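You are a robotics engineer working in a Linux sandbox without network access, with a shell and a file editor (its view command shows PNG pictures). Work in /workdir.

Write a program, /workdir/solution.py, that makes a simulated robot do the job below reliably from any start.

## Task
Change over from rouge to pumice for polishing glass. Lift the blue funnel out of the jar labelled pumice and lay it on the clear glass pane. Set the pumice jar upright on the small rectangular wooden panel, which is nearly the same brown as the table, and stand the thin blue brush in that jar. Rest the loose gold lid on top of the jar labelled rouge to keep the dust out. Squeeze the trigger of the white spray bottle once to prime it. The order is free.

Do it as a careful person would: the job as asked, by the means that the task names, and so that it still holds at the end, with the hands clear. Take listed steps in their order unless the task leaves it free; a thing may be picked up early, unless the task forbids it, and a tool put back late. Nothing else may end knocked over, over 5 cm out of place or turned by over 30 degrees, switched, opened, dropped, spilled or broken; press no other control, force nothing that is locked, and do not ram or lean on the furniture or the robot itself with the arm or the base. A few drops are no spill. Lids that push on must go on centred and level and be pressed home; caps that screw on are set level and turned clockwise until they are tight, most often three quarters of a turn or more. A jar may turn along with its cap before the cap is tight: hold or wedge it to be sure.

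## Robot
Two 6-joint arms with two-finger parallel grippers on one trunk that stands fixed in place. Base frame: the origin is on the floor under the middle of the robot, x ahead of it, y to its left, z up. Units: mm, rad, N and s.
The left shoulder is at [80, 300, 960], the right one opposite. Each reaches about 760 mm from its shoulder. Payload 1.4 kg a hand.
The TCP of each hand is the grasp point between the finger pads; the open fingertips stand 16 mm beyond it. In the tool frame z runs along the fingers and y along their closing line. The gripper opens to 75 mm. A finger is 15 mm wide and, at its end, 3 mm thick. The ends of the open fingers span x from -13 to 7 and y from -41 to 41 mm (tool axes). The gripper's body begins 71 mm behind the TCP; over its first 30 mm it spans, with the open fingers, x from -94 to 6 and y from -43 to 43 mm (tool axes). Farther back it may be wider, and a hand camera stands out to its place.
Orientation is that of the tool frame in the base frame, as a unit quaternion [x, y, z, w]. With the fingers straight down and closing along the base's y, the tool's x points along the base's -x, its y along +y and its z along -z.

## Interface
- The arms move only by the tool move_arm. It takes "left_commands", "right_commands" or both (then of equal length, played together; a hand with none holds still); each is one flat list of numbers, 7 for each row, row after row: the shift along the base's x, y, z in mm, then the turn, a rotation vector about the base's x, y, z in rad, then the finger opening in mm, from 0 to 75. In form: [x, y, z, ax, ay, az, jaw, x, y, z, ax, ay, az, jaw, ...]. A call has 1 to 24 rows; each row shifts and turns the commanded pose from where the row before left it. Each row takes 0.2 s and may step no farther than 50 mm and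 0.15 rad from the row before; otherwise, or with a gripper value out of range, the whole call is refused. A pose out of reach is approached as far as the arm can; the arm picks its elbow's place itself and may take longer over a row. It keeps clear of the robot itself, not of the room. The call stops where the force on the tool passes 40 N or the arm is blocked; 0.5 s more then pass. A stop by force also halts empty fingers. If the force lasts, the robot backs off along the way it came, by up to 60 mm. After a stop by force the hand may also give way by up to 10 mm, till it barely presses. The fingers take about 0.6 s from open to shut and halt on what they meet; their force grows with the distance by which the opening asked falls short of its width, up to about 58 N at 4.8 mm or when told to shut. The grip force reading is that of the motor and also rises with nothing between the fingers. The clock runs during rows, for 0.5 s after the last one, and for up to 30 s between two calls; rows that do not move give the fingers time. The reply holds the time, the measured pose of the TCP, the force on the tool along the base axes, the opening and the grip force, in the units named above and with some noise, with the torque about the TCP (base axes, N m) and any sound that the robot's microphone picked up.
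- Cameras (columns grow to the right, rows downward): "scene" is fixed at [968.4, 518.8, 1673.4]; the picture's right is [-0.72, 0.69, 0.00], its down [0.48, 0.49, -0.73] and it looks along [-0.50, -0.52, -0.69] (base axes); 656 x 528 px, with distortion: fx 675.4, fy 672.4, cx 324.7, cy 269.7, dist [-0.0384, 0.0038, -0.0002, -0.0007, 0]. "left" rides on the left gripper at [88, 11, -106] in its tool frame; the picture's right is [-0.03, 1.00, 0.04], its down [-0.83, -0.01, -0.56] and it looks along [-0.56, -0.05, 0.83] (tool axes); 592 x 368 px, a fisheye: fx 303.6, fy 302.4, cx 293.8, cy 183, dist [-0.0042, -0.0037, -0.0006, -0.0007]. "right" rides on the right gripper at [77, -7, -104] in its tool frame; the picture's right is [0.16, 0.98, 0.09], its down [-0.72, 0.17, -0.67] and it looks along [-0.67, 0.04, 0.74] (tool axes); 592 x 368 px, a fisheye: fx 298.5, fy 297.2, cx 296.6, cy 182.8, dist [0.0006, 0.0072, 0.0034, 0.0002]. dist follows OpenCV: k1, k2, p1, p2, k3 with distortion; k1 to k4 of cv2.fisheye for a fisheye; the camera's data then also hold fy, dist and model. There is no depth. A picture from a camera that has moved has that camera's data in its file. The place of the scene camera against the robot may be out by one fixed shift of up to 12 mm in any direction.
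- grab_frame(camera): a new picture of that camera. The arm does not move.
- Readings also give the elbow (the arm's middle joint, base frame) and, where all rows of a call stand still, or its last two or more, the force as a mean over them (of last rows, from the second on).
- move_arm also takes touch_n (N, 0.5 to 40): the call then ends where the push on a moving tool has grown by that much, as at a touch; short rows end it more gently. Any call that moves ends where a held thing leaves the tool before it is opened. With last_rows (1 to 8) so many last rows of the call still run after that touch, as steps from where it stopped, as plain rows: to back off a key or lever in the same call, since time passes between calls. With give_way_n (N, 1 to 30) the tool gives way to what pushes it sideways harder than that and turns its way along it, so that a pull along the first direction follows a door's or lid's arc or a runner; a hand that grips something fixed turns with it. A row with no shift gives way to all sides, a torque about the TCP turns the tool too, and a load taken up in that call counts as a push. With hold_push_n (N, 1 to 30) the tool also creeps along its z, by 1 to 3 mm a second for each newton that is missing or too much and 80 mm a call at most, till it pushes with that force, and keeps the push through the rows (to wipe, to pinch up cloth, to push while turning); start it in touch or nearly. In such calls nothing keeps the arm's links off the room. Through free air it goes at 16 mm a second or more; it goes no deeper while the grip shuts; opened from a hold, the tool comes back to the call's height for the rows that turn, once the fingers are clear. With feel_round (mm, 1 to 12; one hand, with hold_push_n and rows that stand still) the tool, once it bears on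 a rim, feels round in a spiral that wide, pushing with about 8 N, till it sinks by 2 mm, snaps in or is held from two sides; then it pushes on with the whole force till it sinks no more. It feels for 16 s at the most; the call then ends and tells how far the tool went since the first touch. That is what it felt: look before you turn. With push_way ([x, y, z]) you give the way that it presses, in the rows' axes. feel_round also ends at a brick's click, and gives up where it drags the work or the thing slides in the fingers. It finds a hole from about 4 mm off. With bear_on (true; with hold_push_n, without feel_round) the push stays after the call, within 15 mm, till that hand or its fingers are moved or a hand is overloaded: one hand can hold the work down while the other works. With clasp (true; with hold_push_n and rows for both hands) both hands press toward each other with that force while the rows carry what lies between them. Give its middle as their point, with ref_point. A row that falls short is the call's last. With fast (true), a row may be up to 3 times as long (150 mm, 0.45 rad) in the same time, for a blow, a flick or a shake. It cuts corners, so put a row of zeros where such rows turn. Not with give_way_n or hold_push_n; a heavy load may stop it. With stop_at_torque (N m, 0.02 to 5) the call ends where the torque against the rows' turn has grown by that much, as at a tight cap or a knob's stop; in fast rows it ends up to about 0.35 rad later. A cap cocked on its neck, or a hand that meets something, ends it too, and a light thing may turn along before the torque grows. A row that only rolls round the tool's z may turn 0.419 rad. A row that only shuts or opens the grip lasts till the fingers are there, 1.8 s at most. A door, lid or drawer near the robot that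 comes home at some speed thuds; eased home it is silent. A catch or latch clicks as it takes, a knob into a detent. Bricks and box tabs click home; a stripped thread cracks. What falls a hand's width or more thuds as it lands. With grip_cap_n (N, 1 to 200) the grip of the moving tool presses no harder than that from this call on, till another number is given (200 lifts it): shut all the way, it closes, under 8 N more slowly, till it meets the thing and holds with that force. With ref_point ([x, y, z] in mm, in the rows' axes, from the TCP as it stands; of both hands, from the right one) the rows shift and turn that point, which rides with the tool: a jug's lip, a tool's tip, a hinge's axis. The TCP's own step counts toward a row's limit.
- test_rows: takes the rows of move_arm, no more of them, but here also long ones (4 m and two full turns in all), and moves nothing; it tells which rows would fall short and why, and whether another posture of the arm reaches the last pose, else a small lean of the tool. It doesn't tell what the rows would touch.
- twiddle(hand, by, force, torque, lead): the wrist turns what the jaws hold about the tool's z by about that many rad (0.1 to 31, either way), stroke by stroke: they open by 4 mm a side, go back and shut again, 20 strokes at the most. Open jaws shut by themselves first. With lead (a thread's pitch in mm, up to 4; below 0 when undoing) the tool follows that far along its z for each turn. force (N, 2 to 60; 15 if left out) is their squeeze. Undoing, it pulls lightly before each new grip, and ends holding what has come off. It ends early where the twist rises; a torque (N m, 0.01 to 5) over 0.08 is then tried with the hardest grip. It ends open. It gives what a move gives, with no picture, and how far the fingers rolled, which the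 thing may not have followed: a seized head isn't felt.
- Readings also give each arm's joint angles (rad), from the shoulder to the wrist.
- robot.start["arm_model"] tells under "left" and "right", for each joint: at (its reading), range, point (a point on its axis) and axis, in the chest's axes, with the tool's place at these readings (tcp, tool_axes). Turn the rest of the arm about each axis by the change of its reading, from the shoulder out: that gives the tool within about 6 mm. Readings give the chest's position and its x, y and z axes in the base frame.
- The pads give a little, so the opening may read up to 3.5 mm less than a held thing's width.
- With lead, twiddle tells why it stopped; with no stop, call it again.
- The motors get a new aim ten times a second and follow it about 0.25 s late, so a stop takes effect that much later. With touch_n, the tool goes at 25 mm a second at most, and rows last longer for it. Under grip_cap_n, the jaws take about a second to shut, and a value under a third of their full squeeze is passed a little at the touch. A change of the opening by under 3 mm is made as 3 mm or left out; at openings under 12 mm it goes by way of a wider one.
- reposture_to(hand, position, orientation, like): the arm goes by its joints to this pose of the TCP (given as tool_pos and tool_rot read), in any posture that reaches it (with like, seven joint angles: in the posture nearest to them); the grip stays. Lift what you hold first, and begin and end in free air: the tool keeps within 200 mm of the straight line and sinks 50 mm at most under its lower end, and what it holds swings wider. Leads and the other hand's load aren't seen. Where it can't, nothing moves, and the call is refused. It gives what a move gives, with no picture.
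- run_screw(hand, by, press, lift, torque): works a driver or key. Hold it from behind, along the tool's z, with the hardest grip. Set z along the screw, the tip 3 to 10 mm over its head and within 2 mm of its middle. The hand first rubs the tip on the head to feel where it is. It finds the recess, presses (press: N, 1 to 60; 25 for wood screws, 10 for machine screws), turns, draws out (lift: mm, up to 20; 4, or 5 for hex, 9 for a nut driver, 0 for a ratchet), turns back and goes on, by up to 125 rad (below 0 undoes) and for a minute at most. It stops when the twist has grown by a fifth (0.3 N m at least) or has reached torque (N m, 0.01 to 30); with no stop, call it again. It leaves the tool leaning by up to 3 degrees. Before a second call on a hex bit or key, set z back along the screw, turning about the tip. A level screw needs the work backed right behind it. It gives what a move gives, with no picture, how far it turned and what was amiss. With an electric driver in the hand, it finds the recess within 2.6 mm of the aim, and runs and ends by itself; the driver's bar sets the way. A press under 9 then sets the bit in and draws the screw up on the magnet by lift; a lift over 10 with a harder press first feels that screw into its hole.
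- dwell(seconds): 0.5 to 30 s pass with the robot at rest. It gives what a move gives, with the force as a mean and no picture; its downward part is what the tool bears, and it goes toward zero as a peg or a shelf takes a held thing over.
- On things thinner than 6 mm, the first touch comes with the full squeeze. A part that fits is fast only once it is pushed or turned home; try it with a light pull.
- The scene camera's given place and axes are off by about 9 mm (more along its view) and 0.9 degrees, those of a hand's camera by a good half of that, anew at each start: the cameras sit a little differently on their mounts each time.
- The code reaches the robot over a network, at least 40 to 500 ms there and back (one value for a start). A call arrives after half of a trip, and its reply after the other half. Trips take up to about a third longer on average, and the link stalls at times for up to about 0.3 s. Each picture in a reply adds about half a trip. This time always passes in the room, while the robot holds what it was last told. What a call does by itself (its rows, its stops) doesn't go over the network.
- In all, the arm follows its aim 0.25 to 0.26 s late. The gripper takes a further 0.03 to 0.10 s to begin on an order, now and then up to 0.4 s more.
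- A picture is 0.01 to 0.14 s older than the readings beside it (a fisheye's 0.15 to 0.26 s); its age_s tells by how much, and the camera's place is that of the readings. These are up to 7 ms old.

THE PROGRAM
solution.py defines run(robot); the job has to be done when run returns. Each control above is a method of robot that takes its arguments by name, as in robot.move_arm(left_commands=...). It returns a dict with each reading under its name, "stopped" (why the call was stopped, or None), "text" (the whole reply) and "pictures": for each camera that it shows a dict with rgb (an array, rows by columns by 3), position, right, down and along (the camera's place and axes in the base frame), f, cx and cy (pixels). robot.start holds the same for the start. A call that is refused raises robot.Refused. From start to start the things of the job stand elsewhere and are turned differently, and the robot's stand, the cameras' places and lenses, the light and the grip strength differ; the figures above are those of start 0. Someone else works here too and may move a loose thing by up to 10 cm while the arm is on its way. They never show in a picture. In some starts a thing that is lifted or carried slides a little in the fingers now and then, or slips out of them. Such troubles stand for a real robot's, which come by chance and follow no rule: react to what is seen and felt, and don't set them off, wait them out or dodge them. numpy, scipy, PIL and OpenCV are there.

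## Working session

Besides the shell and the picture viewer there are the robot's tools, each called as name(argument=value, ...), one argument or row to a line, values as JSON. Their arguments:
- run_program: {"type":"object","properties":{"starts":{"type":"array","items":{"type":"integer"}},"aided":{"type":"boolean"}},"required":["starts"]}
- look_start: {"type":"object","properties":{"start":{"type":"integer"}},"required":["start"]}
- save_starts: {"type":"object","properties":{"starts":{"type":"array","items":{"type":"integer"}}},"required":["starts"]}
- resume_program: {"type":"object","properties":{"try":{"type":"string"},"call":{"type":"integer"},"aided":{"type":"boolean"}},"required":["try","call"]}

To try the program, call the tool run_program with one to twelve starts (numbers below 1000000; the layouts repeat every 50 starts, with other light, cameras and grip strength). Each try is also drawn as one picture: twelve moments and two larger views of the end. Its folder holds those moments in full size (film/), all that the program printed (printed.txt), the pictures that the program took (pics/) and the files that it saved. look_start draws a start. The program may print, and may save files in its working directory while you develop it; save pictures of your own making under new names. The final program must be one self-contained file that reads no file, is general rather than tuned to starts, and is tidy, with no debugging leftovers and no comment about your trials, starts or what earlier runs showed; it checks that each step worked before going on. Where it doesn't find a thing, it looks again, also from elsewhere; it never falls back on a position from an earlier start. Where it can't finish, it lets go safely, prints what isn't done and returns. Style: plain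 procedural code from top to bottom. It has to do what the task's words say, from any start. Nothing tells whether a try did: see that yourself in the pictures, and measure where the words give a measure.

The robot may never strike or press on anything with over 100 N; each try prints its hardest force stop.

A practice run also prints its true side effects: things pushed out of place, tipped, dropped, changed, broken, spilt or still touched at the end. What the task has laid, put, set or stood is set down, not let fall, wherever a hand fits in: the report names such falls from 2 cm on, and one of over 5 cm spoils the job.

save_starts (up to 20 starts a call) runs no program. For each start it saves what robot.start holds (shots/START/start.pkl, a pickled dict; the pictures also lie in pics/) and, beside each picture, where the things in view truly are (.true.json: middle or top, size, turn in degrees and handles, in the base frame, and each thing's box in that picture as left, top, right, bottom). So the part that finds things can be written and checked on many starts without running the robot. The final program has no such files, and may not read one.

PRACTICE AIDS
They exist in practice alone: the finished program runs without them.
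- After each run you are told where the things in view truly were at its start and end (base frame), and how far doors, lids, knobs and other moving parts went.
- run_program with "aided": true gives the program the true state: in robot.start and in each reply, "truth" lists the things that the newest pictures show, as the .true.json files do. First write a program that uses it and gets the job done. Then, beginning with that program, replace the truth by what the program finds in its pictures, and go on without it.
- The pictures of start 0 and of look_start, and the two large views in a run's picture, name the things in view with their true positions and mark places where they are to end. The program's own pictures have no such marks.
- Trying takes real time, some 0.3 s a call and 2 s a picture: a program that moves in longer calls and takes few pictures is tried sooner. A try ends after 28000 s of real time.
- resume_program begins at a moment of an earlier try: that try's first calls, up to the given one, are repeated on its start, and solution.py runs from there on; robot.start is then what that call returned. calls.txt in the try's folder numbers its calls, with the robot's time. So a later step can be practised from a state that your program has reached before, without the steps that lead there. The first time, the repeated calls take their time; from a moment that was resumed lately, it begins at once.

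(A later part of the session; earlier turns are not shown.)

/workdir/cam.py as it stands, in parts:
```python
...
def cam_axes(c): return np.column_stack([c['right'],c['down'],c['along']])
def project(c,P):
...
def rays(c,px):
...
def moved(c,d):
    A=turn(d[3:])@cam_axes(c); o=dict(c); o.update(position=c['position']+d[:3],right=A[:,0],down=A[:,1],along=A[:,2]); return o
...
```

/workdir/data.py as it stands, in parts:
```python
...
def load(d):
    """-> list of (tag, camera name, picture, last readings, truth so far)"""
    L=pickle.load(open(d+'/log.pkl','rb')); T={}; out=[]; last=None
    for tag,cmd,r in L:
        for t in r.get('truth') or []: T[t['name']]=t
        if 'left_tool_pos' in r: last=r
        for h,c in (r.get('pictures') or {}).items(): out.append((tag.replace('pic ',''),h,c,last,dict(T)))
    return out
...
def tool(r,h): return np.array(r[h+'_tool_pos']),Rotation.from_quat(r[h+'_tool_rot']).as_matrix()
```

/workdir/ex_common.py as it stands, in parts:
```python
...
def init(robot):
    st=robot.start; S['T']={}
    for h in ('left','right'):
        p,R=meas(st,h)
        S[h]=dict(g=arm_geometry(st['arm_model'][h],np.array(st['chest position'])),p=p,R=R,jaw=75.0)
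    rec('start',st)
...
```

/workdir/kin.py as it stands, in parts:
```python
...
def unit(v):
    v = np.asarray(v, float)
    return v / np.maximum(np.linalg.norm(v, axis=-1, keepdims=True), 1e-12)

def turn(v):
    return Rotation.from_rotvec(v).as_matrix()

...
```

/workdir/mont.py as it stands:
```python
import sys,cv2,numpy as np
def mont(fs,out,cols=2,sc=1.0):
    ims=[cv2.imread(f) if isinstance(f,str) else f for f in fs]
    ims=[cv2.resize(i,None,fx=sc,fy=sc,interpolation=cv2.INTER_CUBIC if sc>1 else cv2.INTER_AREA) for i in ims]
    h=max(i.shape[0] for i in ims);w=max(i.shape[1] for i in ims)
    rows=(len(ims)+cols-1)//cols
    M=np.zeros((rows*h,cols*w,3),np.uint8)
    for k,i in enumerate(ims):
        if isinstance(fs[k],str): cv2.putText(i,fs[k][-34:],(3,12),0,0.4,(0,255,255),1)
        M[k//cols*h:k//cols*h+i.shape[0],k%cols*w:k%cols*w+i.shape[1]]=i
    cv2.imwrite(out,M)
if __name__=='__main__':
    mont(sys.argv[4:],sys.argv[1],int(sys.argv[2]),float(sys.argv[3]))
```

View /workdir/v/a.png

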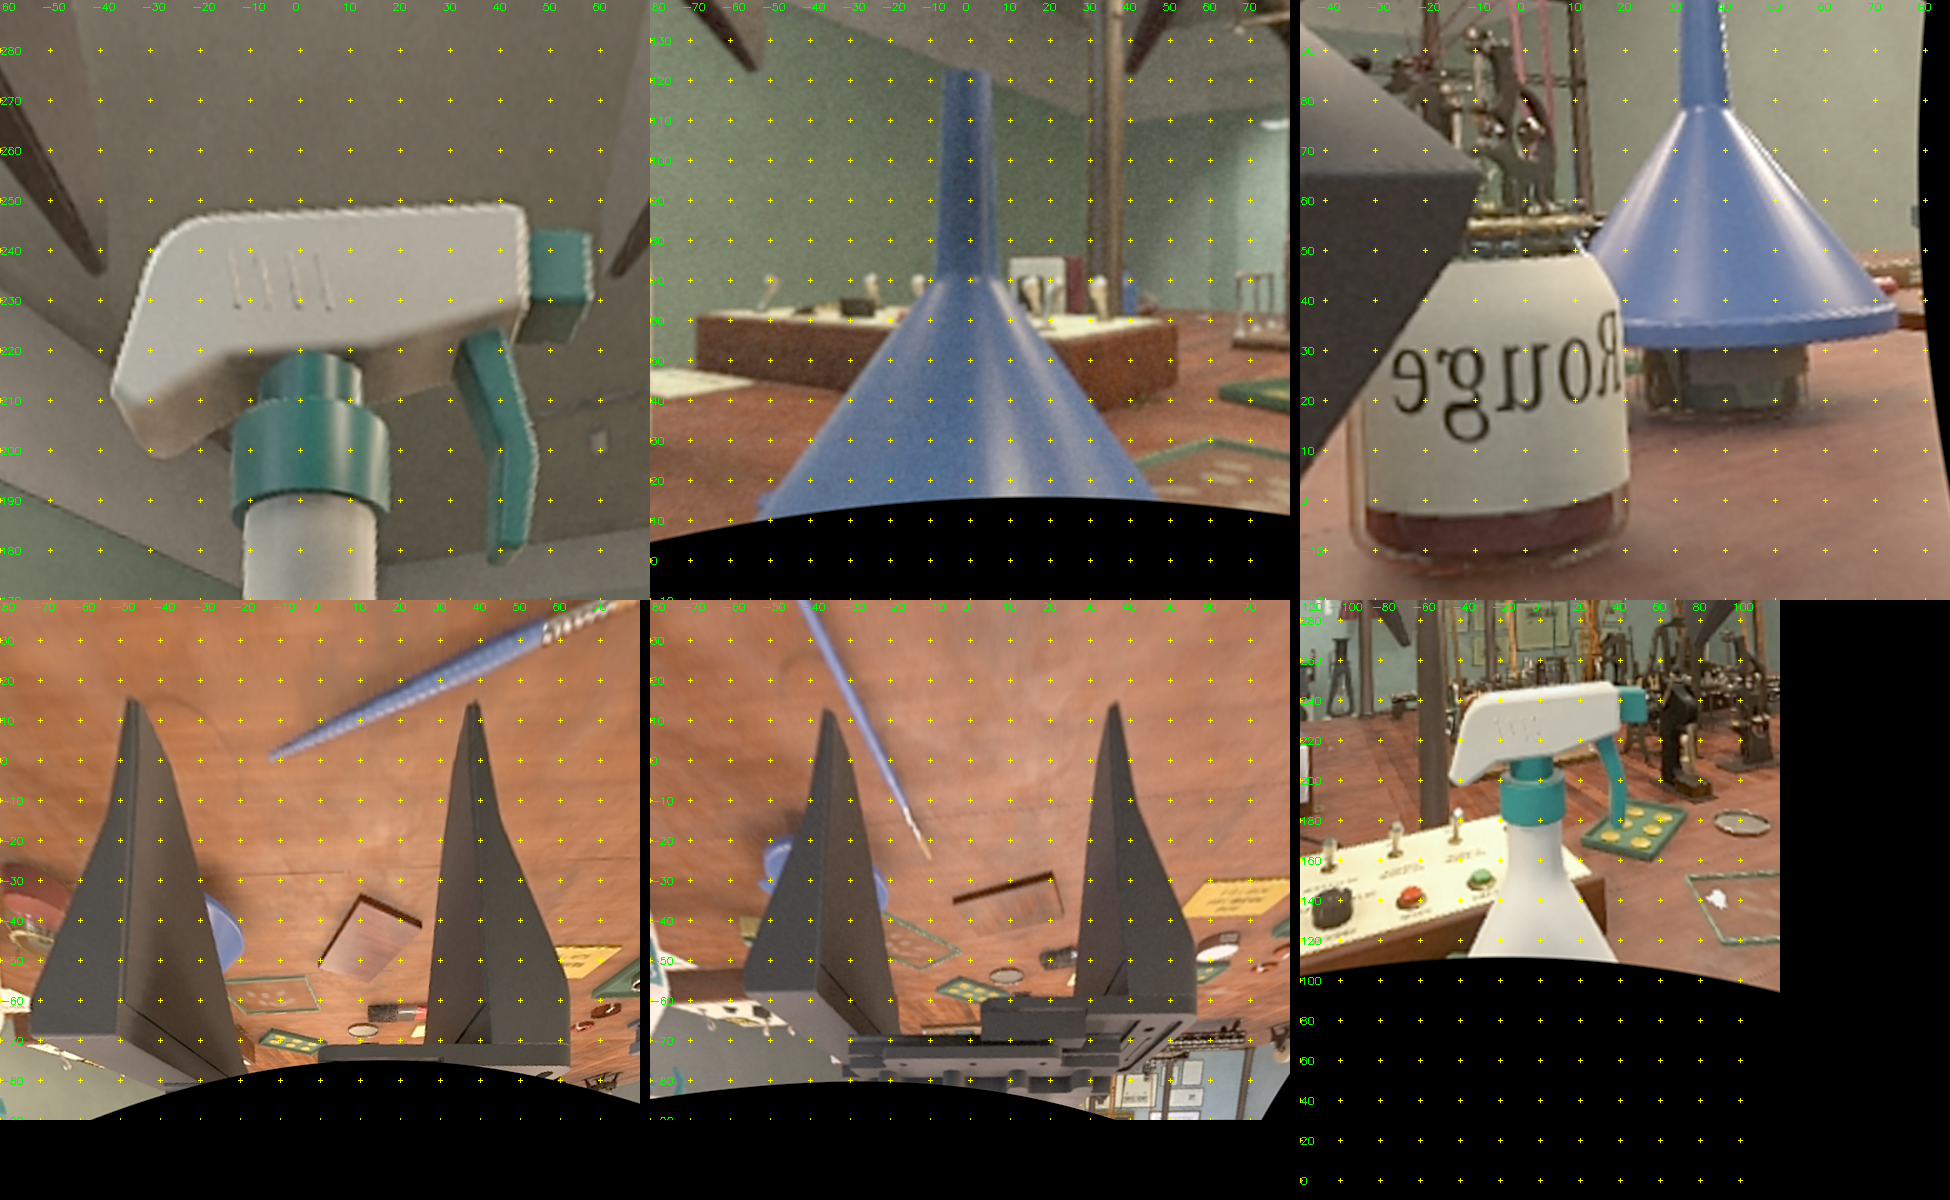

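```bash
cd /workdir && cat > vis0.py <<'E'
from data import *
# weights on: |light|, light, green-red, blue-green ; slack mm
STYLES = dict(blue=(.3,0,.4,1,0.2), gold=(.6,.1,.6,-1.2,0.1), crease=(.8,.2,0,0,0.4), green=(.15,0,1.5,0,.5), teal=(.3,0,1,0,.2),
              white=(.4,.4,.5,0,1.), wood=(1.6,0,0,0,.3), grey=(.6,-.2,.6,0,.1), glass=(1,0,.3,0,2.))
NAMES=list(STYLES); WEIGHTS=np.array(list(STYLES.values()))
def loft(rings, style, creases=(), spacing=4.0, counts=None):
    V=np.asarray(rings,float); W=np.roll(V,-1,1)
    F=unit(np.cross(W[1:]-V[:-1],V[1:]-W[:-1]))
    E=[(V[i,j],V[i+1,j],F[i,j],F[i,j-1],-1) for i in range(len(F)) for j in range(V.shape[1]) if F[i,j]@F[i,j-1]<0.99999]
    E+=[(V[i,j],W[i,j],F[i,j],F[i-1,j],NAMES.index('crease') if i in creases else -1) for i in range(1,len(F)) for j in range(V.shape[1])
        if (V[i+1,j]-V[i,j])@F[i-1,j]<0 or counts is not None]
    out=[]
    for k,(a,b,f,g,c) in enumerate(E):
        l=np.linalg.norm(b-a); n=max(1,round(l/spacing))
        if counts is not None: n=counts.setdefault(k,n)
        out+=[[*(a+(b-a)*(i+.5)/n),*((b-a)/n),*f,*g,NAMES.index(style),c] for i in range(n)]
    return np.array(out)
def lathe(profile,style,sides=40,**kw):
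    a=np.arange(sides)*2*np.pi/sides
    return loft([np.c_[p[0]*np.cos(a),p[-2]*np.sin(a),np.full(sides,p[-1])] for p in profile],style,**kw)
def slab(poly,half,style,**kw):
    poly=np.array(poly,float); mid=np.tile(poly.mean(0),(len(poly),1))
    E=loft([np.insert(q,1,y,1) for q,y in((mid,half),(poly,half),(poly,-half),(mid,-half))],style,**kw)
    cap=np.abs(E[:,6:12].reshape(-1,2,3)[:,:,1])>.99
    E[cap[:,0],7]=np.sign(E[cap[:,0],1]); E[cap[:,1],10]=np.sign(E[cap[:,1],1])
    return E[~cap.all(1)]
def frame(profile,style,**kw):
    return loft([[(x,y,z),(-x,y,z),(-x,-y,z),(x,-y,z)] for x,y,z in profile],style,**kw)
def channels(c):
    if 'ch' not in c:
        rgb=cv2.GaussianBlur(c['rgb'].astype(np.float32),(0,0),0.6); L=np.log(rgb+14)
        c['ch']=np.dstack([1.3*np.log(rgb@np.float32([.3,.59,.11])+40),L[...,1]-L[...,0],L[...,2]-L[...,1]])
    return c['ch']
def outline(c,E,p,R):
    eye=(c['position']-p)@R-E[:,:3]
    a=(eye*E[:,6:9]).sum(1)>0; b=(eye*E[:,9:12]).sum(1)>0
    idx=np.flatnonzero((a!=b)|(a&b&(E[:,13]>=0))); cr=(a&b)[idx]; E=E[idx]
    P=E[:,:3]@R.T+p; out=np.where(cr[:,None],E[:,9:12]-E[:,6:9],E[:,9:12]+E[:,6:9])
    u,t,o=project(c,np.stack([P,P+E[:,3:6]@R.T*.1,P+out@R.T*.1]))
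    t=(t-u)*10; n=unit(t[:,::-1]*[1,-1]); n*=np.sign((n*(o-u)).sum(1))[:,None]
    H,W=c['rgb'].shape[:2]; ok=(u>3).all(1)&(u<[W-4,H-4]).all(1)
    if 'mask' in c:
        i=np.clip(u,0,[W-1,H-1]).astype(int); ok&=c['mask'][i[:,1],i[:,0]]==0
    return idx[ok],u[ok],n[ok],np.where(cr,E[:,13],E[:,12]).astype(int)[ok],np.minimum(np.linalg.norm(t,axis=1),6)[ok]
def snap(c,u,n,style,reach):
    s=np.arange(-reach-1,reach+1.1,.5)
    q=(u[:,None,None]+n[:,None,None]*s[None,:,None,None]+(n[:,::-1]*[1,-1])[:,None,None]*np.array([-1.2,0,1.2])[:,None]).astype(np.float32)
    v=cv2.remap(channels(c),q.reshape(len(u),-1,2),None,cv2.INTER_LINEAR,borderMode=cv2.BORDER_REPLICATE).reshape(len(u),len(s),3,3).mean(2)
    d=v[:,:-4]-v[:,4:]; w=WEIGHTS[style][:,None]; s=s[2:-2]
    r=np.maximum(w[...,0]*np.abs(d[...,0])+(w[...,1:4]*d).sum(-1),0)
    peak=(r[:,1:-1]>=r[:,:-2])&(r[:,1:-1]>r[:,2:])
    m=peak*r[:,1:-1]/(r[:,1:-1]+.15)*np.exp(-.5*(s[1:-1]/(reach*.7))**2)
    k=m.argmax(1); i=np.arange(len(u)); a,b,e=r[i,k],r[i,k+1],r[i,k+2]
    return s[k+1]+.25*np.clip((a-e)/np.minimum(a-2*b+e,-1e-6),-1,1), peak[i,k]*b*b/(b*b+.1**2)
def draw(im,u,n,sc,col=(0,255,0)):
    for a,b in zip(u,n):
        cv2.circle(im,((a+.5)*sc*8-4).astype(int),6,col,-1,cv2.LINE_AA,3)
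E
cat > fitfinger.py <<'E'
from vis0 import *
from mont import mont
np.set_printoptions(precision=1,suppress=True,linewidth=170)
Z=[16,12,0,-14,-32,-50]
th0=np.array([2.3,3.2,5.5,8,14,20.5, -4,-9,-14,-19,-28,-45, 6,6,0.]) # thickness, back x, front x tip/base, extra gap
CN={}
def finger(th,gap):
    fx=np.interp(Z,[-50,16],[th[13],th[12]])
    rings=[[(f,t,z),(b,t,z),(b,0,z),(f,0,z)] for t,b,f,z in zip(th[:6],th[6:12],fx,Z)][::-1]
    rings.append([np.mean(rings[-1],0)]*4)
    E=loft(rings,'grey',counts=CN,spacing=3); E[:,1]+=gap/2+th[14]
    M=E.copy(); M[:,[1,4,7,10]]*=-1
    return np.r_[E,M]
cams={}
for d in sorted(glob.glob('runs/004*'))+['runs/002_start0']:
    for tag,h,c,r,T in load(d):
        if h!='scene' and tag in('s0','s1','s2','lid1','brush1','brush2','rouge1','pic'):
            p,R=tool(r,h); c=dict(c); A=R.T@cam_axes(c); c.update(position=R.T@(c['position']-p),right=A[:,0],down=A[:,1],along=A[:,2]); channels(c)
            cams.setdefault((d,h),[]).append((c,r[h+'_finger_gap']))
K=list(cams); X=np.zeros((len(K),6)); th=th0.copy(); I=np.eye(3); O=np.zeros(3)
for k,key in enumerate(K):   # coarse
    best=-1
    for dx in range(-12,13,3):
      for dy in range(-12,13,3):
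        for dz in range(-12,13,3):
            c,gap=cams[key][0]; cc=moved(c,np.array([dx,dy,dz,0,0,0.])); 
            if best<0: E=finger(th,gap)
            i,u,n,st,l=outline(cc,E,O,I); o,w=snap(c,u,n,st,4); s=(w*l).sum()/l.sum()
            if s>best: best=s;X[k,:3]=dx,dy,dz
for it,reach in enumerate([8,8,6,6,4,4,3,3,3,3,3,3]):
    n_=len(th)+6*len(K); pr=1/np.r_[[3]*6,[10]*6,3,5,1,np.tile([4,4,4,.007,.007,.007],len(K))]**2
    if it<2: pr[:len(th)]*=1e4
    A=np.diag(pr); b=-pr*np.r_[th-th0,X.ravel()]; rs=[]
    for k,key in enumerate(K):
        for c,gap in cams[key]:
            E=finger(th,gap); cc=moved(c,X[k]); i,u,n,st,l=outline(cc,E,O,I); o,w=snap(c,u,n,st,reach)
            J=np.zeros((len(u),n_))
            if k==0 and c is cams[key][0][0]: dE=[(finger(th+.01*e,gap)-E)[:,:3] for e in np.eye(len(th))]
            for j in range(len(th)): J[:,j]=((project(cc,E[i,:3]+dE[j][i])-u)*n).sum(1)/.01
            for j in range(6): J[:,len(th)+6*k+j]=((project(moved(c,X[k]+1e-4*np.eye(6)[j]),E[i,:3])-u)*n).sum(1)/1e-4
            w=w/(1+(o/(reach/5))**2)*.3; A+=J.T@(J*w[:,None]); b+=J.T@(o*w); rs+=list(np.abs(o))
    d=np.linalg.solve(A,b); th+=d[:len(th)]; X+=d[len(th):].reshape(-1,6)
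    print(it,np.median(rs).round(2),th)
for k,key in enumerate(K): print(key,X[k,:3],np.degrees(X[k,3:]))
print(X[:,:3].std(0),X[:,:3].mean(0),np.degrees(X[:,3:].std(0)),np.degrees(X[:,3:].mean(0)),np.sqrt(np.diag(np.linalg.inv(A)))[:21])
pickle.dump(dict(zip(K,X)),open('mounts.pkl','wb'))
ims=[]
for k in (0,2,5,7):
    c,gap=cams[K[k]][0]; im=cv2.resize(c['rgb'][...,::-1],None,fx=2,fy=2); i,u,n,st,l=outline(moved(c,X[k]),finger(th,gap),O,I); draw(im,u,n,2); ims.append(im[220:,130:1050])
mont(ims,'v/a.png',2)
E
time python3 fitfinger.py
```

```text
0 1.95 [  2.3   3.2   5.5   7.9  14.   20.6  -3.9  -8.8 -13.8 -19.3 -28.4 -45.1   5.9   6.3   0. ]
1 1.33 [  2.3   3.2   5.4   7.9  14.   20.6  -3.9  -8.7 -13.7 -19.3 -28.5 -45.1   5.9   6.3   0. ]
2 1.06 [  1.3   2.5   4.6   6.9  13.7  20.9  -4.1  -8.2 -15.6 -24.  -35.4 -50.4   6.1   7.2   0.5]
3 0.59 [  1.    2.5   4.5   6.9  14.1  21.3  -4.1  -8.6 -18.2 -27.2 -38.5 -52.8   6.5   7.8   0.7]
4 0.45 [  1.6   2.7   4.6   7.1  14.3  21.4  -4.8  -9.1 -19.1 -27.8 -39.  -53.2   6.3   8.    0.7]
5 0.43 [  2.    2.9   4.7   7.1  14.3  21.3  -5.2  -9.2 -19.3 -28.  -39.1 -53.4   6.1   8.2   0.7]
6 0.43 [  2.2   3.    4.8   7.2  14.4  21.4  -5.2  -9.2 -19.3 -28.  -39.1 -53.4   6.1   8.2   0.7]
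7 0.42 [  2.3   3.    4.8   7.3  14.4  21.4  -5.2  -9.2 -19.3 -27.9 -39.1 -53.4   6.1   8.2   0.7]
8 0.42 [  2.3   3.    4.8   7.3  14.4  21.4  -5.2  -9.2 -19.3 -27.9 -39.1 -53.4   6.1   8.2   0.7]
9 0.42 [  2.3   3.    4.8   7.3  14.5  21.4  -5.2  -9.2 -19.3 -27.9 -39.1 -53.4   6.1   8.2   0.7]
10 0.42 [  2.3   3.    4.8   7.3  14.5  21.4  -5.2  -9.2 -19.3 -27.9 -39.1 -53.4   6.1   8.2   0.7]
11 0.42 [  2.3   3.    4.8   7.3  14.5  21.4  -5.2  -9.2 -19.3 -27.9 -39.1 -53.4   6.    8.2   0.7]
('runs/004_start1', 'left') [ 2.5  4.8 -1.7] [-0.3  0.2  0. ]
('runs/004_start1', 'right') [ 0.3  0.9 -2.3] [ 0.2 -0.1  0. ]
('runs/004_start13', 'left') [  2.2  -0.5 -11.8] [-0.1 -0.3 -0. ]
('runs/004_start13', 'right') [ 1.8  1.8 -3.5] [ 0.4  0.3 -0.3]
('runs/004_start2', 'left') [-4.6  2.   8.7] [-0.4 -0.1 -0.3]
('runs/004_start2', 'right') [ 1.7  0.9 -6.7] [-0.1 -0.1 -0.1]
('runs/004_start3', 'left') [-0.7  6.   3.4] [-0.5 -0.   0. ]
('runs/004_start3', 'right') [-2.1 -4.3 -2.3] [ 0.2  0.  -0. ]
('runs/004_start4', 'left') [ 8.   1.3 -8.8] [-0.2 -0.1  0.8]
('runs/004_start4', 'right') [-7.6  0.3 -0.7] [-0.3 -0.2 -0.1]
('runs/004_start5', 'left') [-2.  -0.4 -1.6] [-0.6  0.1 -0.3]
('runs/004_start5', 'right') [ 0.6 -2.7 -4.7] [-0.4 -0.3  0. ]
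('runs/004_start6', 'left') [-1.4 -1.4 -4.9] [-0.1 -0.1  0.3]
('runs/004_start6', 'right') [-0.5  0.9  3.9] [-0.  -0.  -0.1]
('runs/004_start9', 'left') [ 1.   0.4 -2.8] [0.1 0.2 0. ]
('runs/004_start9', 'right') [0.6 1.  2.1] [-0.1 -0.1 -0.1]
('runs/002_start0', 'left') [ 1.1  2.9 -4.3] [-0.4 -0.2  0.2]
('runs/002_start0', 'right') [3.3 2.1 3.9] [-0.2  0.1 -0.2]
[3.2 2.3 4.8] [ 0.2  0.9 -1.9] [0.3 0.2 0.2] [-0.2 -0.  -0. ] [0.2 0.1 0.1 0.1 0.2 0.3 1.2 1.  0.9 0.9 0.9 1.  0.9 0.9 0.1 1.  0.6 0.6 0.  0.  0. ]
real	0m13.004s
user	0m16.733s
sys	0m0.285s
```

View /workdir/v/a.png

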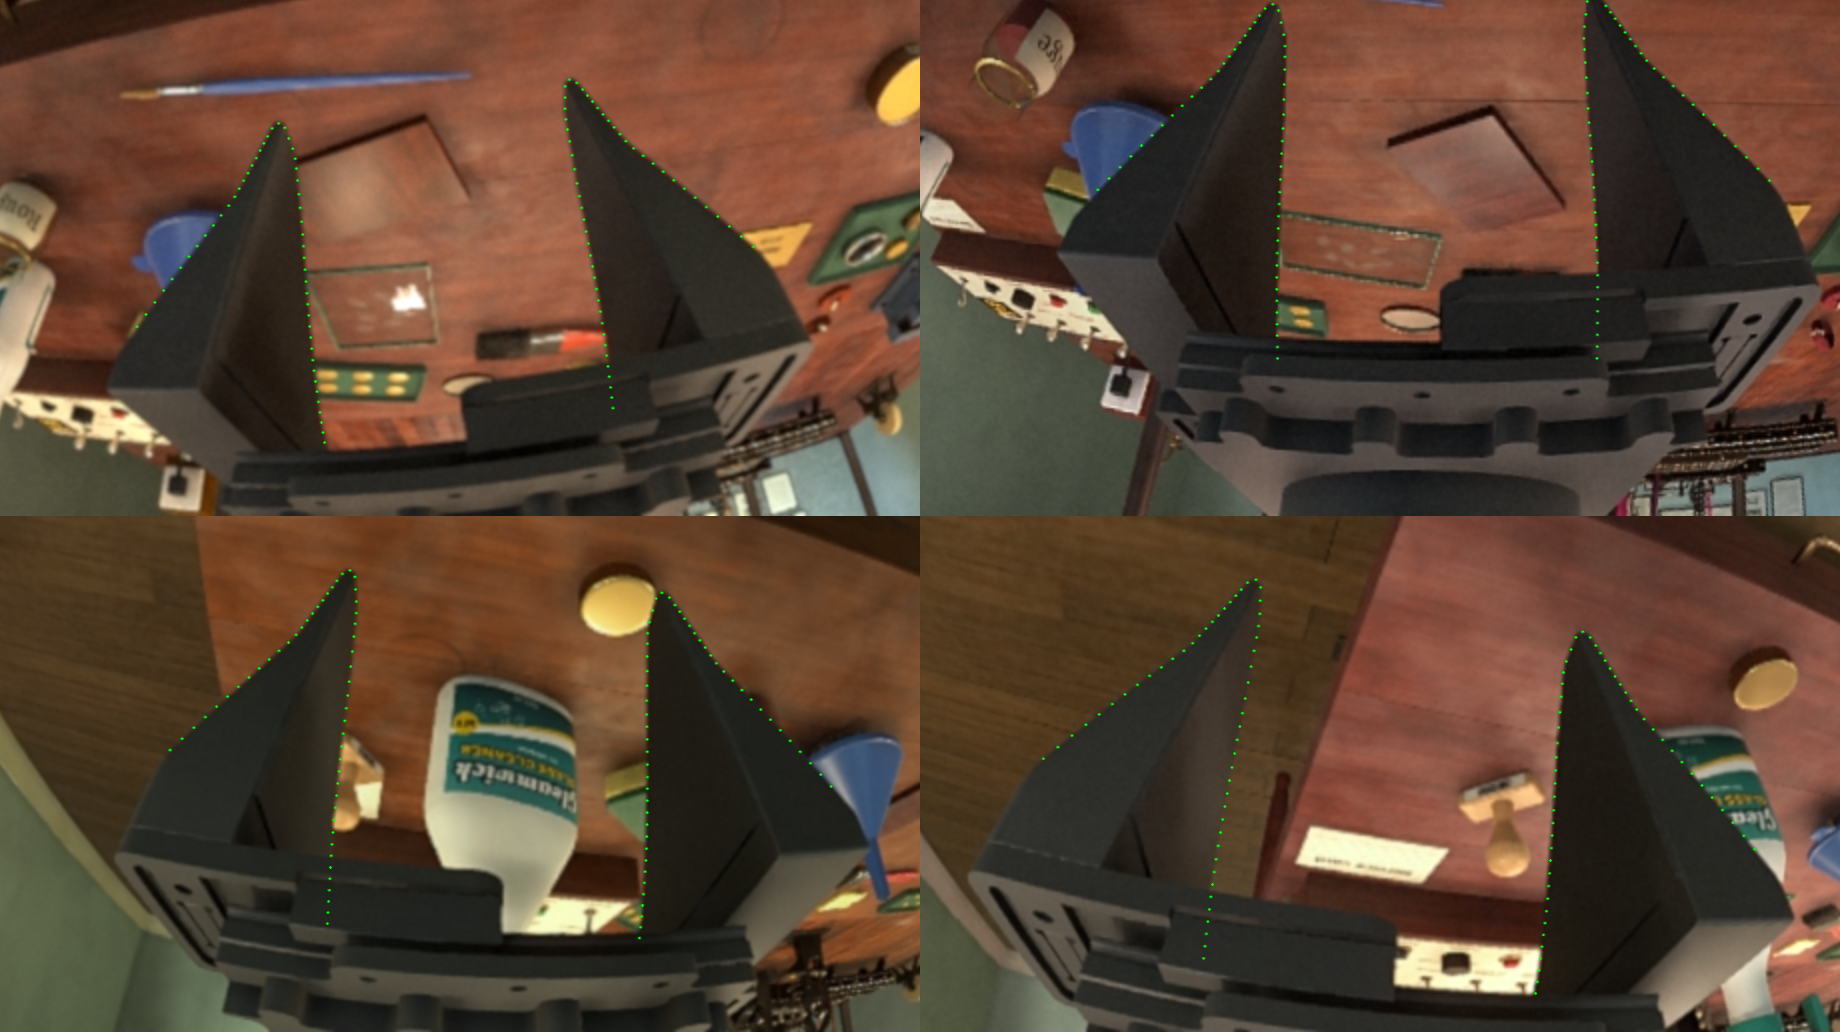

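```bash
cd /workdir && cat > fitshape.py <<'E'
from vis0 import *
from mont import mont
import sys,os
np.set_printoptions(precision=1,suppress=True,linewidth=190)
CN={}
def k_(n): return dict(counts=CN.setdefault(n,{}))
def funnel(t): return lathe([(0,0),(t[0],0),(t[0],t[1]),(t[2],t[3]),(t[4],t[5]),(0,t[5])],'blue',**k_('f'))
def lid(t): return lathe([(0,0),(t[0],0),(t[0],t[1]),(0,t[1])],'gold',creases=[2],**k_('l'))
def jar(t):
    a=np.arange(10)*np.pi/4
    return np.r_[lathe(np.c_[t[0]+t[2]*np.cos(a),t[1]+t[3]*np.sin(a)],'gold',**k_('j')),lathe([(t[4],8),(t[4],48)],'glass',**k_('j2'))]
def panel(t): return frame([(0,0,0),(t[0],t[1],0),(t[0],t[1],t[2]),(0,0,t[2])],'wood',creases=[2],**k_('p'))
def pane(t): 
    o=t[:2];i=o-t[3]; return frame([(*i,0),(*o,0),(*o,t[2]),(*i,t[2]),(*i,0),(*o,0)],'green',spacing=8,**k_('g'))
def brush(t):
    E=lathe([(0,t[0]),(t[1],t[0]),(t[2],-70),(t[3],-25),(t[4],20),(t[5],t[6]),(0,t[6])],'blue',sides=16,**k_('b'))
    E[:,:12]=(E[:,:12].reshape(-1,3)@turn([0,np.pi/2,0]).T).reshape(-1,12); E[:,2]+=4.7; return E
def head(t):
    return np.r_[lathe([(0,t[1]),(t[0],t[1]),(t[0],t[2])],'teal',sides=24,spacing=2.5,**k_('c')),
      slab([(t[3],t[4]),(t[5],t[4]),(t[6],t[7]),(t[8],243),(t[9],243),(t[10],t[7])],t[11],'teal',spacing=2.5,**k_('t')),
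      slab([(t[12],t[13]),(t[14],t[13]),(t[14],t[15]),(t[12],t[15])],t[16],'teal',spacing=2.5,**k_('n')),
      slab([(t[17],t[18]),(t[19],t[20]),(0,t[21]),(t[12],t[22]),(t[12],t[23]),(t[24],t[25]),(t[26],t[27]),(t[28],t[29])],t[30],'white',**k_('s'))]
def body(t):
    return lathe([(0,0,0),(t[0]-3,t[1]-3,0),(t[0],t[1],6),(t[2],t[3],50),(t[4],t[5],95),(t[6],t[7],115),(t[8],t[9],135),(t[10],t[11],160),(t[12],t[13],180),(t[14],t[14],200)],'white',spacing=7,**k_('y'))
SH={'funnel':(funnel,[57,8,7.6,73,5.8,125]),'lid':(lid,[23.4,15]),'jar of rouge':(jar,[22,64,1.6,1.6,28]),'spare floor panel':(panel,[65,42.5,10]),
 'spare glass pane':(pane,[75,55,5,1]),'art brush':(brush,[-112,1.5,3,4,4.6,3.6,52]),
 'spray bottle':(head,[15.5,205,224, 38,203,43,44.5,221,37,30,38,6, 42,251,53,265,7, -33,226,-20,237,239,247,269,-22,267,-31,258,-38,233,12]),
 'body':(body,[54,28,55,29,55,29,52,28,41,25,26,19,15,14,13])}
TH={n:np.array(v[1],float) for n,v in SH.items()}; TH0={n:v.copy() for n,v in TH.items()}
def tpose(T,n):
    t=T['spray bottle' if n=='body' else n]; R=turn([0,0,np.radians(t['yaw'])]); tz=np.mean([T[k]['centre'][2]-T[k]['size'][2]/2 for k in ('lid','jar of rouge','spare floor panel','spare glass pane')])
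    p=np.array([*t['centre'][:2],tz])
    if n=='funnel': p=np.array([*T['jar of pumice']['centre'][:2],t['centre'][2]-62.5])
    return p,R
def handmask(c,p,R,gap):
    m=np.zeros(c['rgb'].shape[:2],np.uint8)
    parts=[[(x,s*(gap/2+y),z) for x,y,z in((7,0,17),(7,4,17),(-6,0,17),(-21,0,0),(9,24,-50),(9,24,-66),(-75,0,-66),(-75,24,-66),(-55,0,-50))] for s in(-1,1)]
    parts.append([(x,y,z) for x in(8,-90) for y in(-60,-30,0,30,60) for z in(-60,-100)])
    for q in parts: cv2.fillConvexPoly(m,cv2.convexHull(project(c,np.array(q)@R.T+p).astype(np.int32)),1)
    return cv2.dilate(m,np.ones((5,5)))
def resp(c,st):
    ch=channels(c); gx=cv2.Sobel(ch,-1,1,0,scale=.25); gy=cv2.Sobel(ch,-1,0,1,scale=.25); w=WEIGHTS[st]; out=[]
    ax,ay=gx@w[1:4].astype(np.float32),gy@w[1:4].astype(np.float32)
    for a in np.arange(16)*np.pi/8:
        x,y=np.float32([np.cos(a),np.sin(a)])
        r=np.maximum(w[0]*(np.abs(gx[...,0]*x+gy[...,0]*y)-np.abs(gx[...,0]*y-gy[...,0]*x))-ax*x-ay*y-.5*np.abs(ax*y-ay*x),0)**2
        out.append(np.pad(cv2.dilate((255*r/(r+.01)).astype(np.uint8),np.ones((5,5))),60))
    return np.array(out)
MT=pickle.load(open('mounts.pkl','rb'))
V=[]
for d in sorted(glob.glob('runs/004*'))+['runs/002_start0']:
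    for tag,h,c,r,T in load(d):
        if h=='scene' or tag=='start': continue
        p,R=tool(r,h); x=MT[d,h]; c=moved(c,np.r_[R@x[:3],R@x[3:]]); c['mask']=handmask(c,p,R,r[h+'_finger_gap']); channels(c)
        V.append(dict(d=d,tag=tag,h=h,c=c,r=r,T=T,x=np.zeros(6)))
ES={n:SH[n][0](TH[n]) for n in SH}
def system(v,reach,dE=None):
    cc=moved(v['c'],v['x']); out=[]
    cs=[moved(v['c'],v['x']+1e-4*e) for e in np.eye(6)]
    for n in SH:
        p,R=tpose(v['T'],n); i,u,nn,st,l=outline(cc,ES[n],p,R)
        if len(u)<10: continue
        o,w=snap(cc,u,nn,st,reach); P=ES[n][i,:3]@R.T+p
        J=np.stack([((project(q,P)-u)*nn).sum(1)/1e-4 for q in cs],1)
        Js=None if dE is None else ((project(cc,P+dE[n][:,i]@R.T)-u)*nn).sum(-1).T/.01
        out.append((n,J,Js,o,w*l/6/(1+(o/(reach/4))**2),l/6))
    return out
def fitcam(v,reaches):
    for reach in reaches:
        pr=1/np.array([12,12,12,.06,.06,.06])**2; A=np.diag(pr); b=-pr*v['x']; S=system(v,reach)
        for n,J,Js,o,w,l in S: w=w*(3/reach)**2*.3; A+=J.T@(J*w[:,None]); b+=J.T@(o*w)
        v['x']=v['x']+np.linalg.solve(A,b)
    v['A']=A; v['score']=sum(s[4].sum() for s in S)/(5+sum(s[5].sum() for s in S))
if os.path.exists('shape.pkl'):
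    TH,XS=pickle.load(open('shape.pkl','rb')); ES={n:SH[n][0](TH[n]) for n in SH}
    for v,x in zip(V,XS): v['x']=x
for v in V:
    fitcam(v,[4,3])
    if v['score']>.45: continue
    best=(v['score'],v['x']); c=v['c']; M={}
    for n in SH:
        p,R=tpose(v['T'],n); i,u,nn,st,l=outline(c,ES[n],p,R)
        if len(u)<30: continue
        acc=0; bn=np.round(np.arctan2(nn[:,1],nn[:,0])*8/np.pi).astype(int)%16; ui=np.round(u).astype(int)
        for s in set(st):
            if s not in M: M[s]=np.lib.stride_tricks.sliding_window_view(resp(c,s),(121,121),(1,2))
            k=st==s; acc=acc+np.tensordot(l[k].astype(np.float32),M[s][bn[k],ui[k,1],ui[k,0]],1)
        sh=np.array(np.unravel_index(acc.argmax(),acc.shape))[::-1]-60
        v['x']=np.r_[0,0,0,np.cross(rays(c,u.mean(0)+sh),rays(c,u.mean(0)))]
        fitcam(v,[10,8,6,4,3,3])
        if v['score']>best[0]: best=(v['score'],v['x'])
    v['x']=best[1]
for it,reach in enumerate([6,5,4,4,3,3,3,3]):
    dE={n:np.array([(SH[n][0](TH[n]+.01*e)-ES[n])[:,:3] for e in np.eye(len(TH[n]))]) for n in SH}
    off=dict(zip(SH,np.cumsum([0]+[len(t) for t in TH.values()]))); N=sum(len(t) for t in TH.values())
    A=np.eye(N)/4; b=-np.concatenate([TH[n]-TH0[n] for n in SH])/4
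    for v in V:
        fitcam(v,[reach])
        if v['score']<.25: continue
        pr=1/np.array([12,12,12,.06,.06,.06])**2; B=np.diag(np.r_[pr,np.zeros(N)]); g=np.r_[-pr*v['x'],np.zeros(N)]
        for n,J,Js,o,w,l in system(v,reach,dE):
            F=np.zeros((len(o),N+6)); F[:,:6]=J; F[:,6+off[n]:6+off[n]+Js.shape[1]]=Js; w=w*.3; B+=F.T@(F*w[:,None]); g+=F.T@(o*w)
        K=B[6:,:6]@np.linalg.inv(B[:6,:6]); A+=B[6:,6:]-K@B[:6,6:]; b+=g[6:]-K@g[:6]
    d=np.linalg.solve(A,b)
    for n in SH: TH[n]=TH[n]+d[off[n]:off[n]+len(TH[n])]; ES[n]=SH[n][0](TH[n])
    print(it,np.mean([v['score'] for v in V]))
for v in V: fitcam(v,[3,3])
for n in SH: print(n,TH[n])
pickle.dump((TH,[v['x'] for v in V]),open('shape.pkl','wb'))
pickle.dump([dict(v,c={k:x for k,x in v['c'].items() if k not in('rgb','ch','mask')}) for v in V],open('poses.pkl','wb'))
print([(v['d'][-3:],v['h'],v['tag'],round(v['score'],2)) for v in V if v['score']<.35])
ims=[]
for s,tag in (('t2','rouge2'),('t5','bottle1'),('t3','lid2'),('t1','s1')):
    v=[v for v in V if v['d'].endswith(s) and v['tag']==tag][0]; im=cv2.resize(v['c']['rgb'][...,::-1],None,fx=3,fy=3,interpolation=cv2.INTER_CUBIC)
    for n in SH: i,u,nn,st,l=outline(moved(v['c'],v['x']),ES[n],*tpose(v['T'],n)); draw(im,u,nn,3)
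    ims.append(im[:520 if tag!='s1' else 660][-520:,300:1270][::-1,::-1])
mont(ims,'v/a.png',2)
E
time python3 fitshape.py
```

```text
0 0.6021057758462984
1 0.5824211964991477
2 0.5569372207718994
3 0.5665302188522499Traceback (most recent call last):
  File "/workdir/fitshape.py", line 94, in <module>
    dE={n:np.array([(SH[n][0](TH[n]+.01*e)-ES[n])[:,:3] for e in np.eye(len(TH[n]))]) for n in SH}
                     ~~~~~~~~~~~~~~~~~~~~~^~~~~~
ValueError: operands could not be broadcast together with shapes (567,14) (570,14) 

real	1m27.483s
user	2m46.467s
sys	0m2.025s
```

View /workdir/v/a.png

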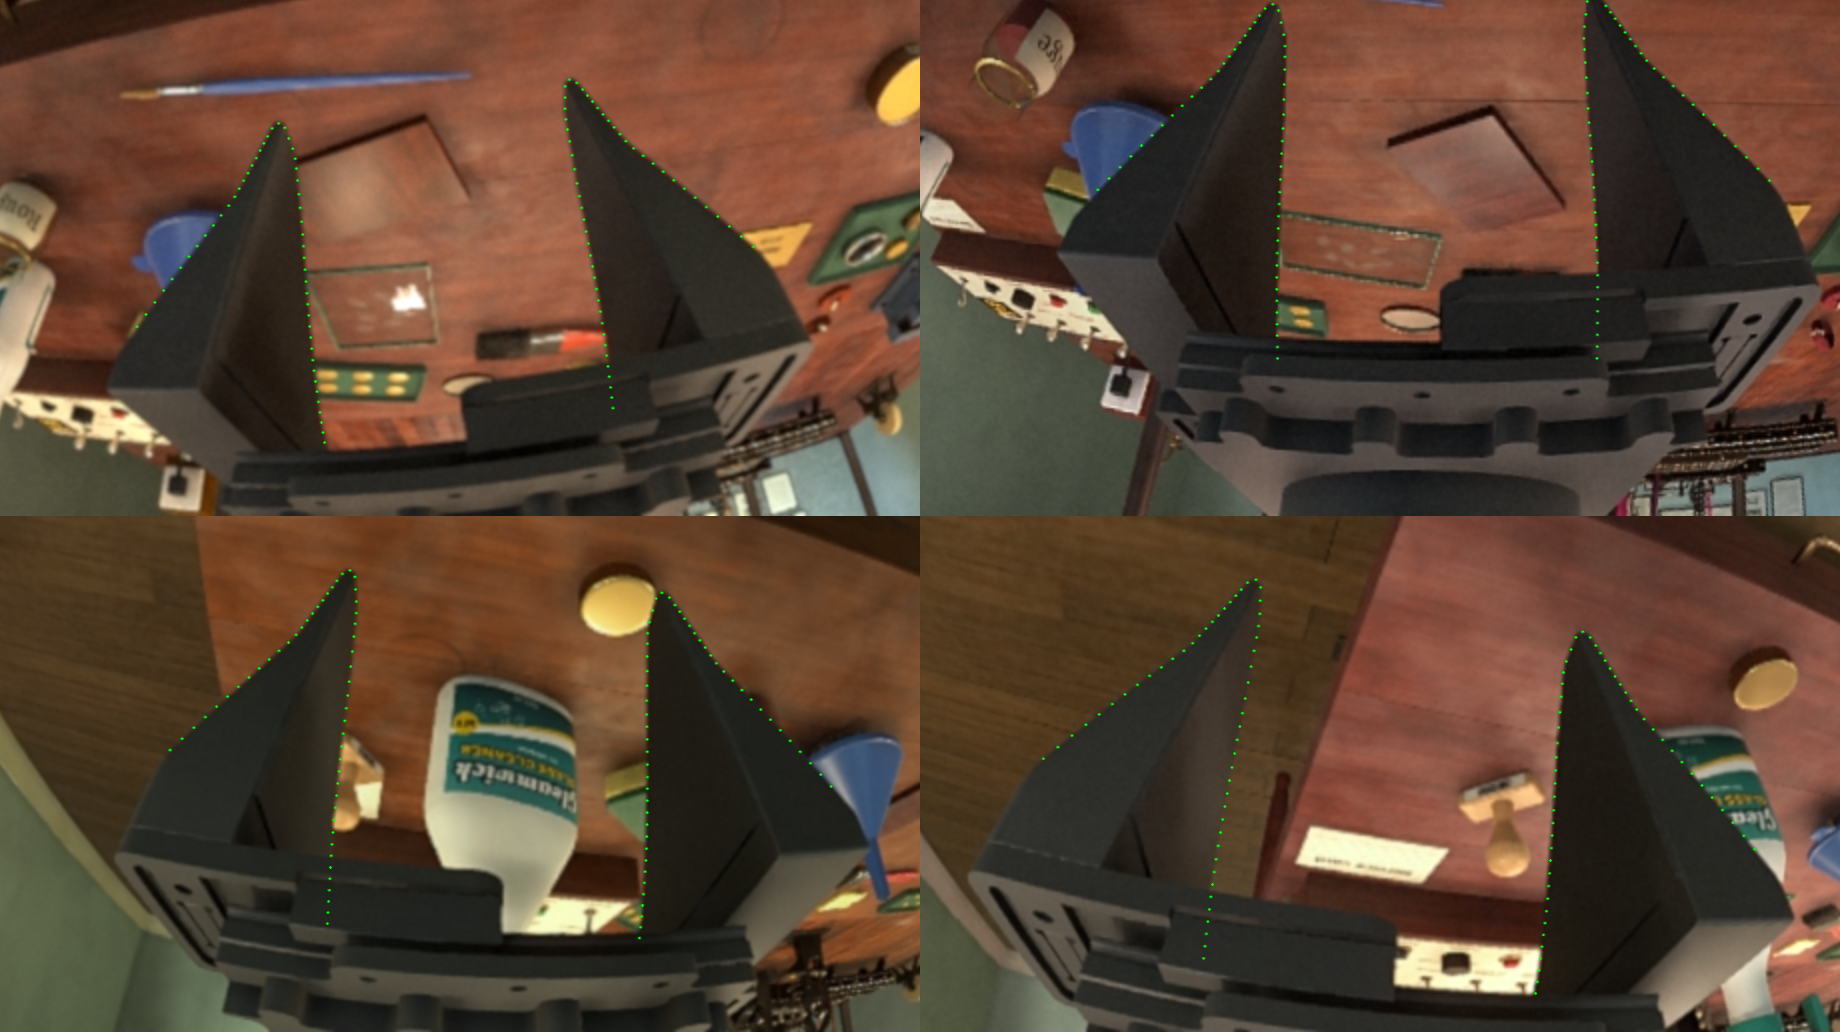

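```bash
cd /workdir && sed -i 's/if F\[i,j\]@F\[i,j-1\]<0.99999\]/if counts is not None or F[i,j]@F[i,j-1]<0.99999]/' vis0.py && rm -f v/a.png && export OMP_NUM_THREADS=1 OPENBLAS_NUM_THREADS=1 && time python3 fitshape.py | tail -11
```

```text
6 0.520900533274851
7 0.5222727935982461
funnel [ 57.7   5.8   8.2  72.8   5.9 124.1]
lid [23.6 14. ]
jar of rouge [21.6 62.7  2.3  1.6 28.1]
spare floor panel [64.6 42.4  8.8]
spare glass pane [76.2 56.4  4.4  4.1]
art brush [-112.3    2.3    3.3    4.1    5.     4.2   52.1]
spray bottle [ 15.8 207.4 224.   38.1 202.2  43.1  43.7 220.8  36.9  31.   39.    8.2  40.2 248.9  51.6 264.    4.7 -32.9 225.1 -18.3 238.5 236.8 243.9 263.9 -24.  267.8 -31.6 258.2 -40.3 232.6  11.3]
body [53.9 29.5 54.4 32.3 54.4 31.9 49.1 28.2 37.9 22.5 24.4 20.7 14.2 14.6 13.7]
[('rt1', 'right', 'bottle1', np.float64(0.24)), ('rt1', 'right', 'bottle2', np.float64(0.22)), ('rt1', 'left', 'funnel2', np.float64(0.24)), ('t13', 'left', 'funnel2', np.float64(0.3)), ('rt2', 'right', 'bottle1', np.float64(0.18)), ('rt2', 'right', 'bottle2', np.float64(0.12)), ('rt2', 'left', 'funnel2', np.float64(0.33)), ('rt3', 'right', 'bottle1', np.float64(0.29)), ('rt3', 'right', 'bottle2', np.float64(0.14)), ('rt3', 'left', 'funnel2', np.float64(0.33)), ('rt4', 'right', 'bottle0', np.float64(0.2)), ('rt4', 'right', 'bottle1', np.float64(0.17)), ('rt4', 'right', 'bottle2', np.float64(0.16)), ('rt5', 'right', 'bottle1', np.float64(0.28)), ('rt5', 'right', 'bottle2', np.float64(0.32)), ('rt6', 'right', 'bottle0', np.float64(0.12)), ('rt6', 'right', 'bottle1', np.float64(0.15)), ('rt6', 'right', 'bottle2', np.float64(0.17)), ('rt6', 'left', 'funnel2', np.float64(0.32)), ('rt9', 'right', 'bottle1', np.float64(0.11)), ('rt9', 'right', 'bottle2', np.float64(0.11)), ('rt9', 'left',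 'funnel1', np.float64(0.27)), ('rt9', 'left', 'funnel2', np.float64(0.33)), ('rt0', 'right', 'pic', np.float64(0.18))]
real	1m35.716s
user	1m33.547s
sys	0m1.934s
```

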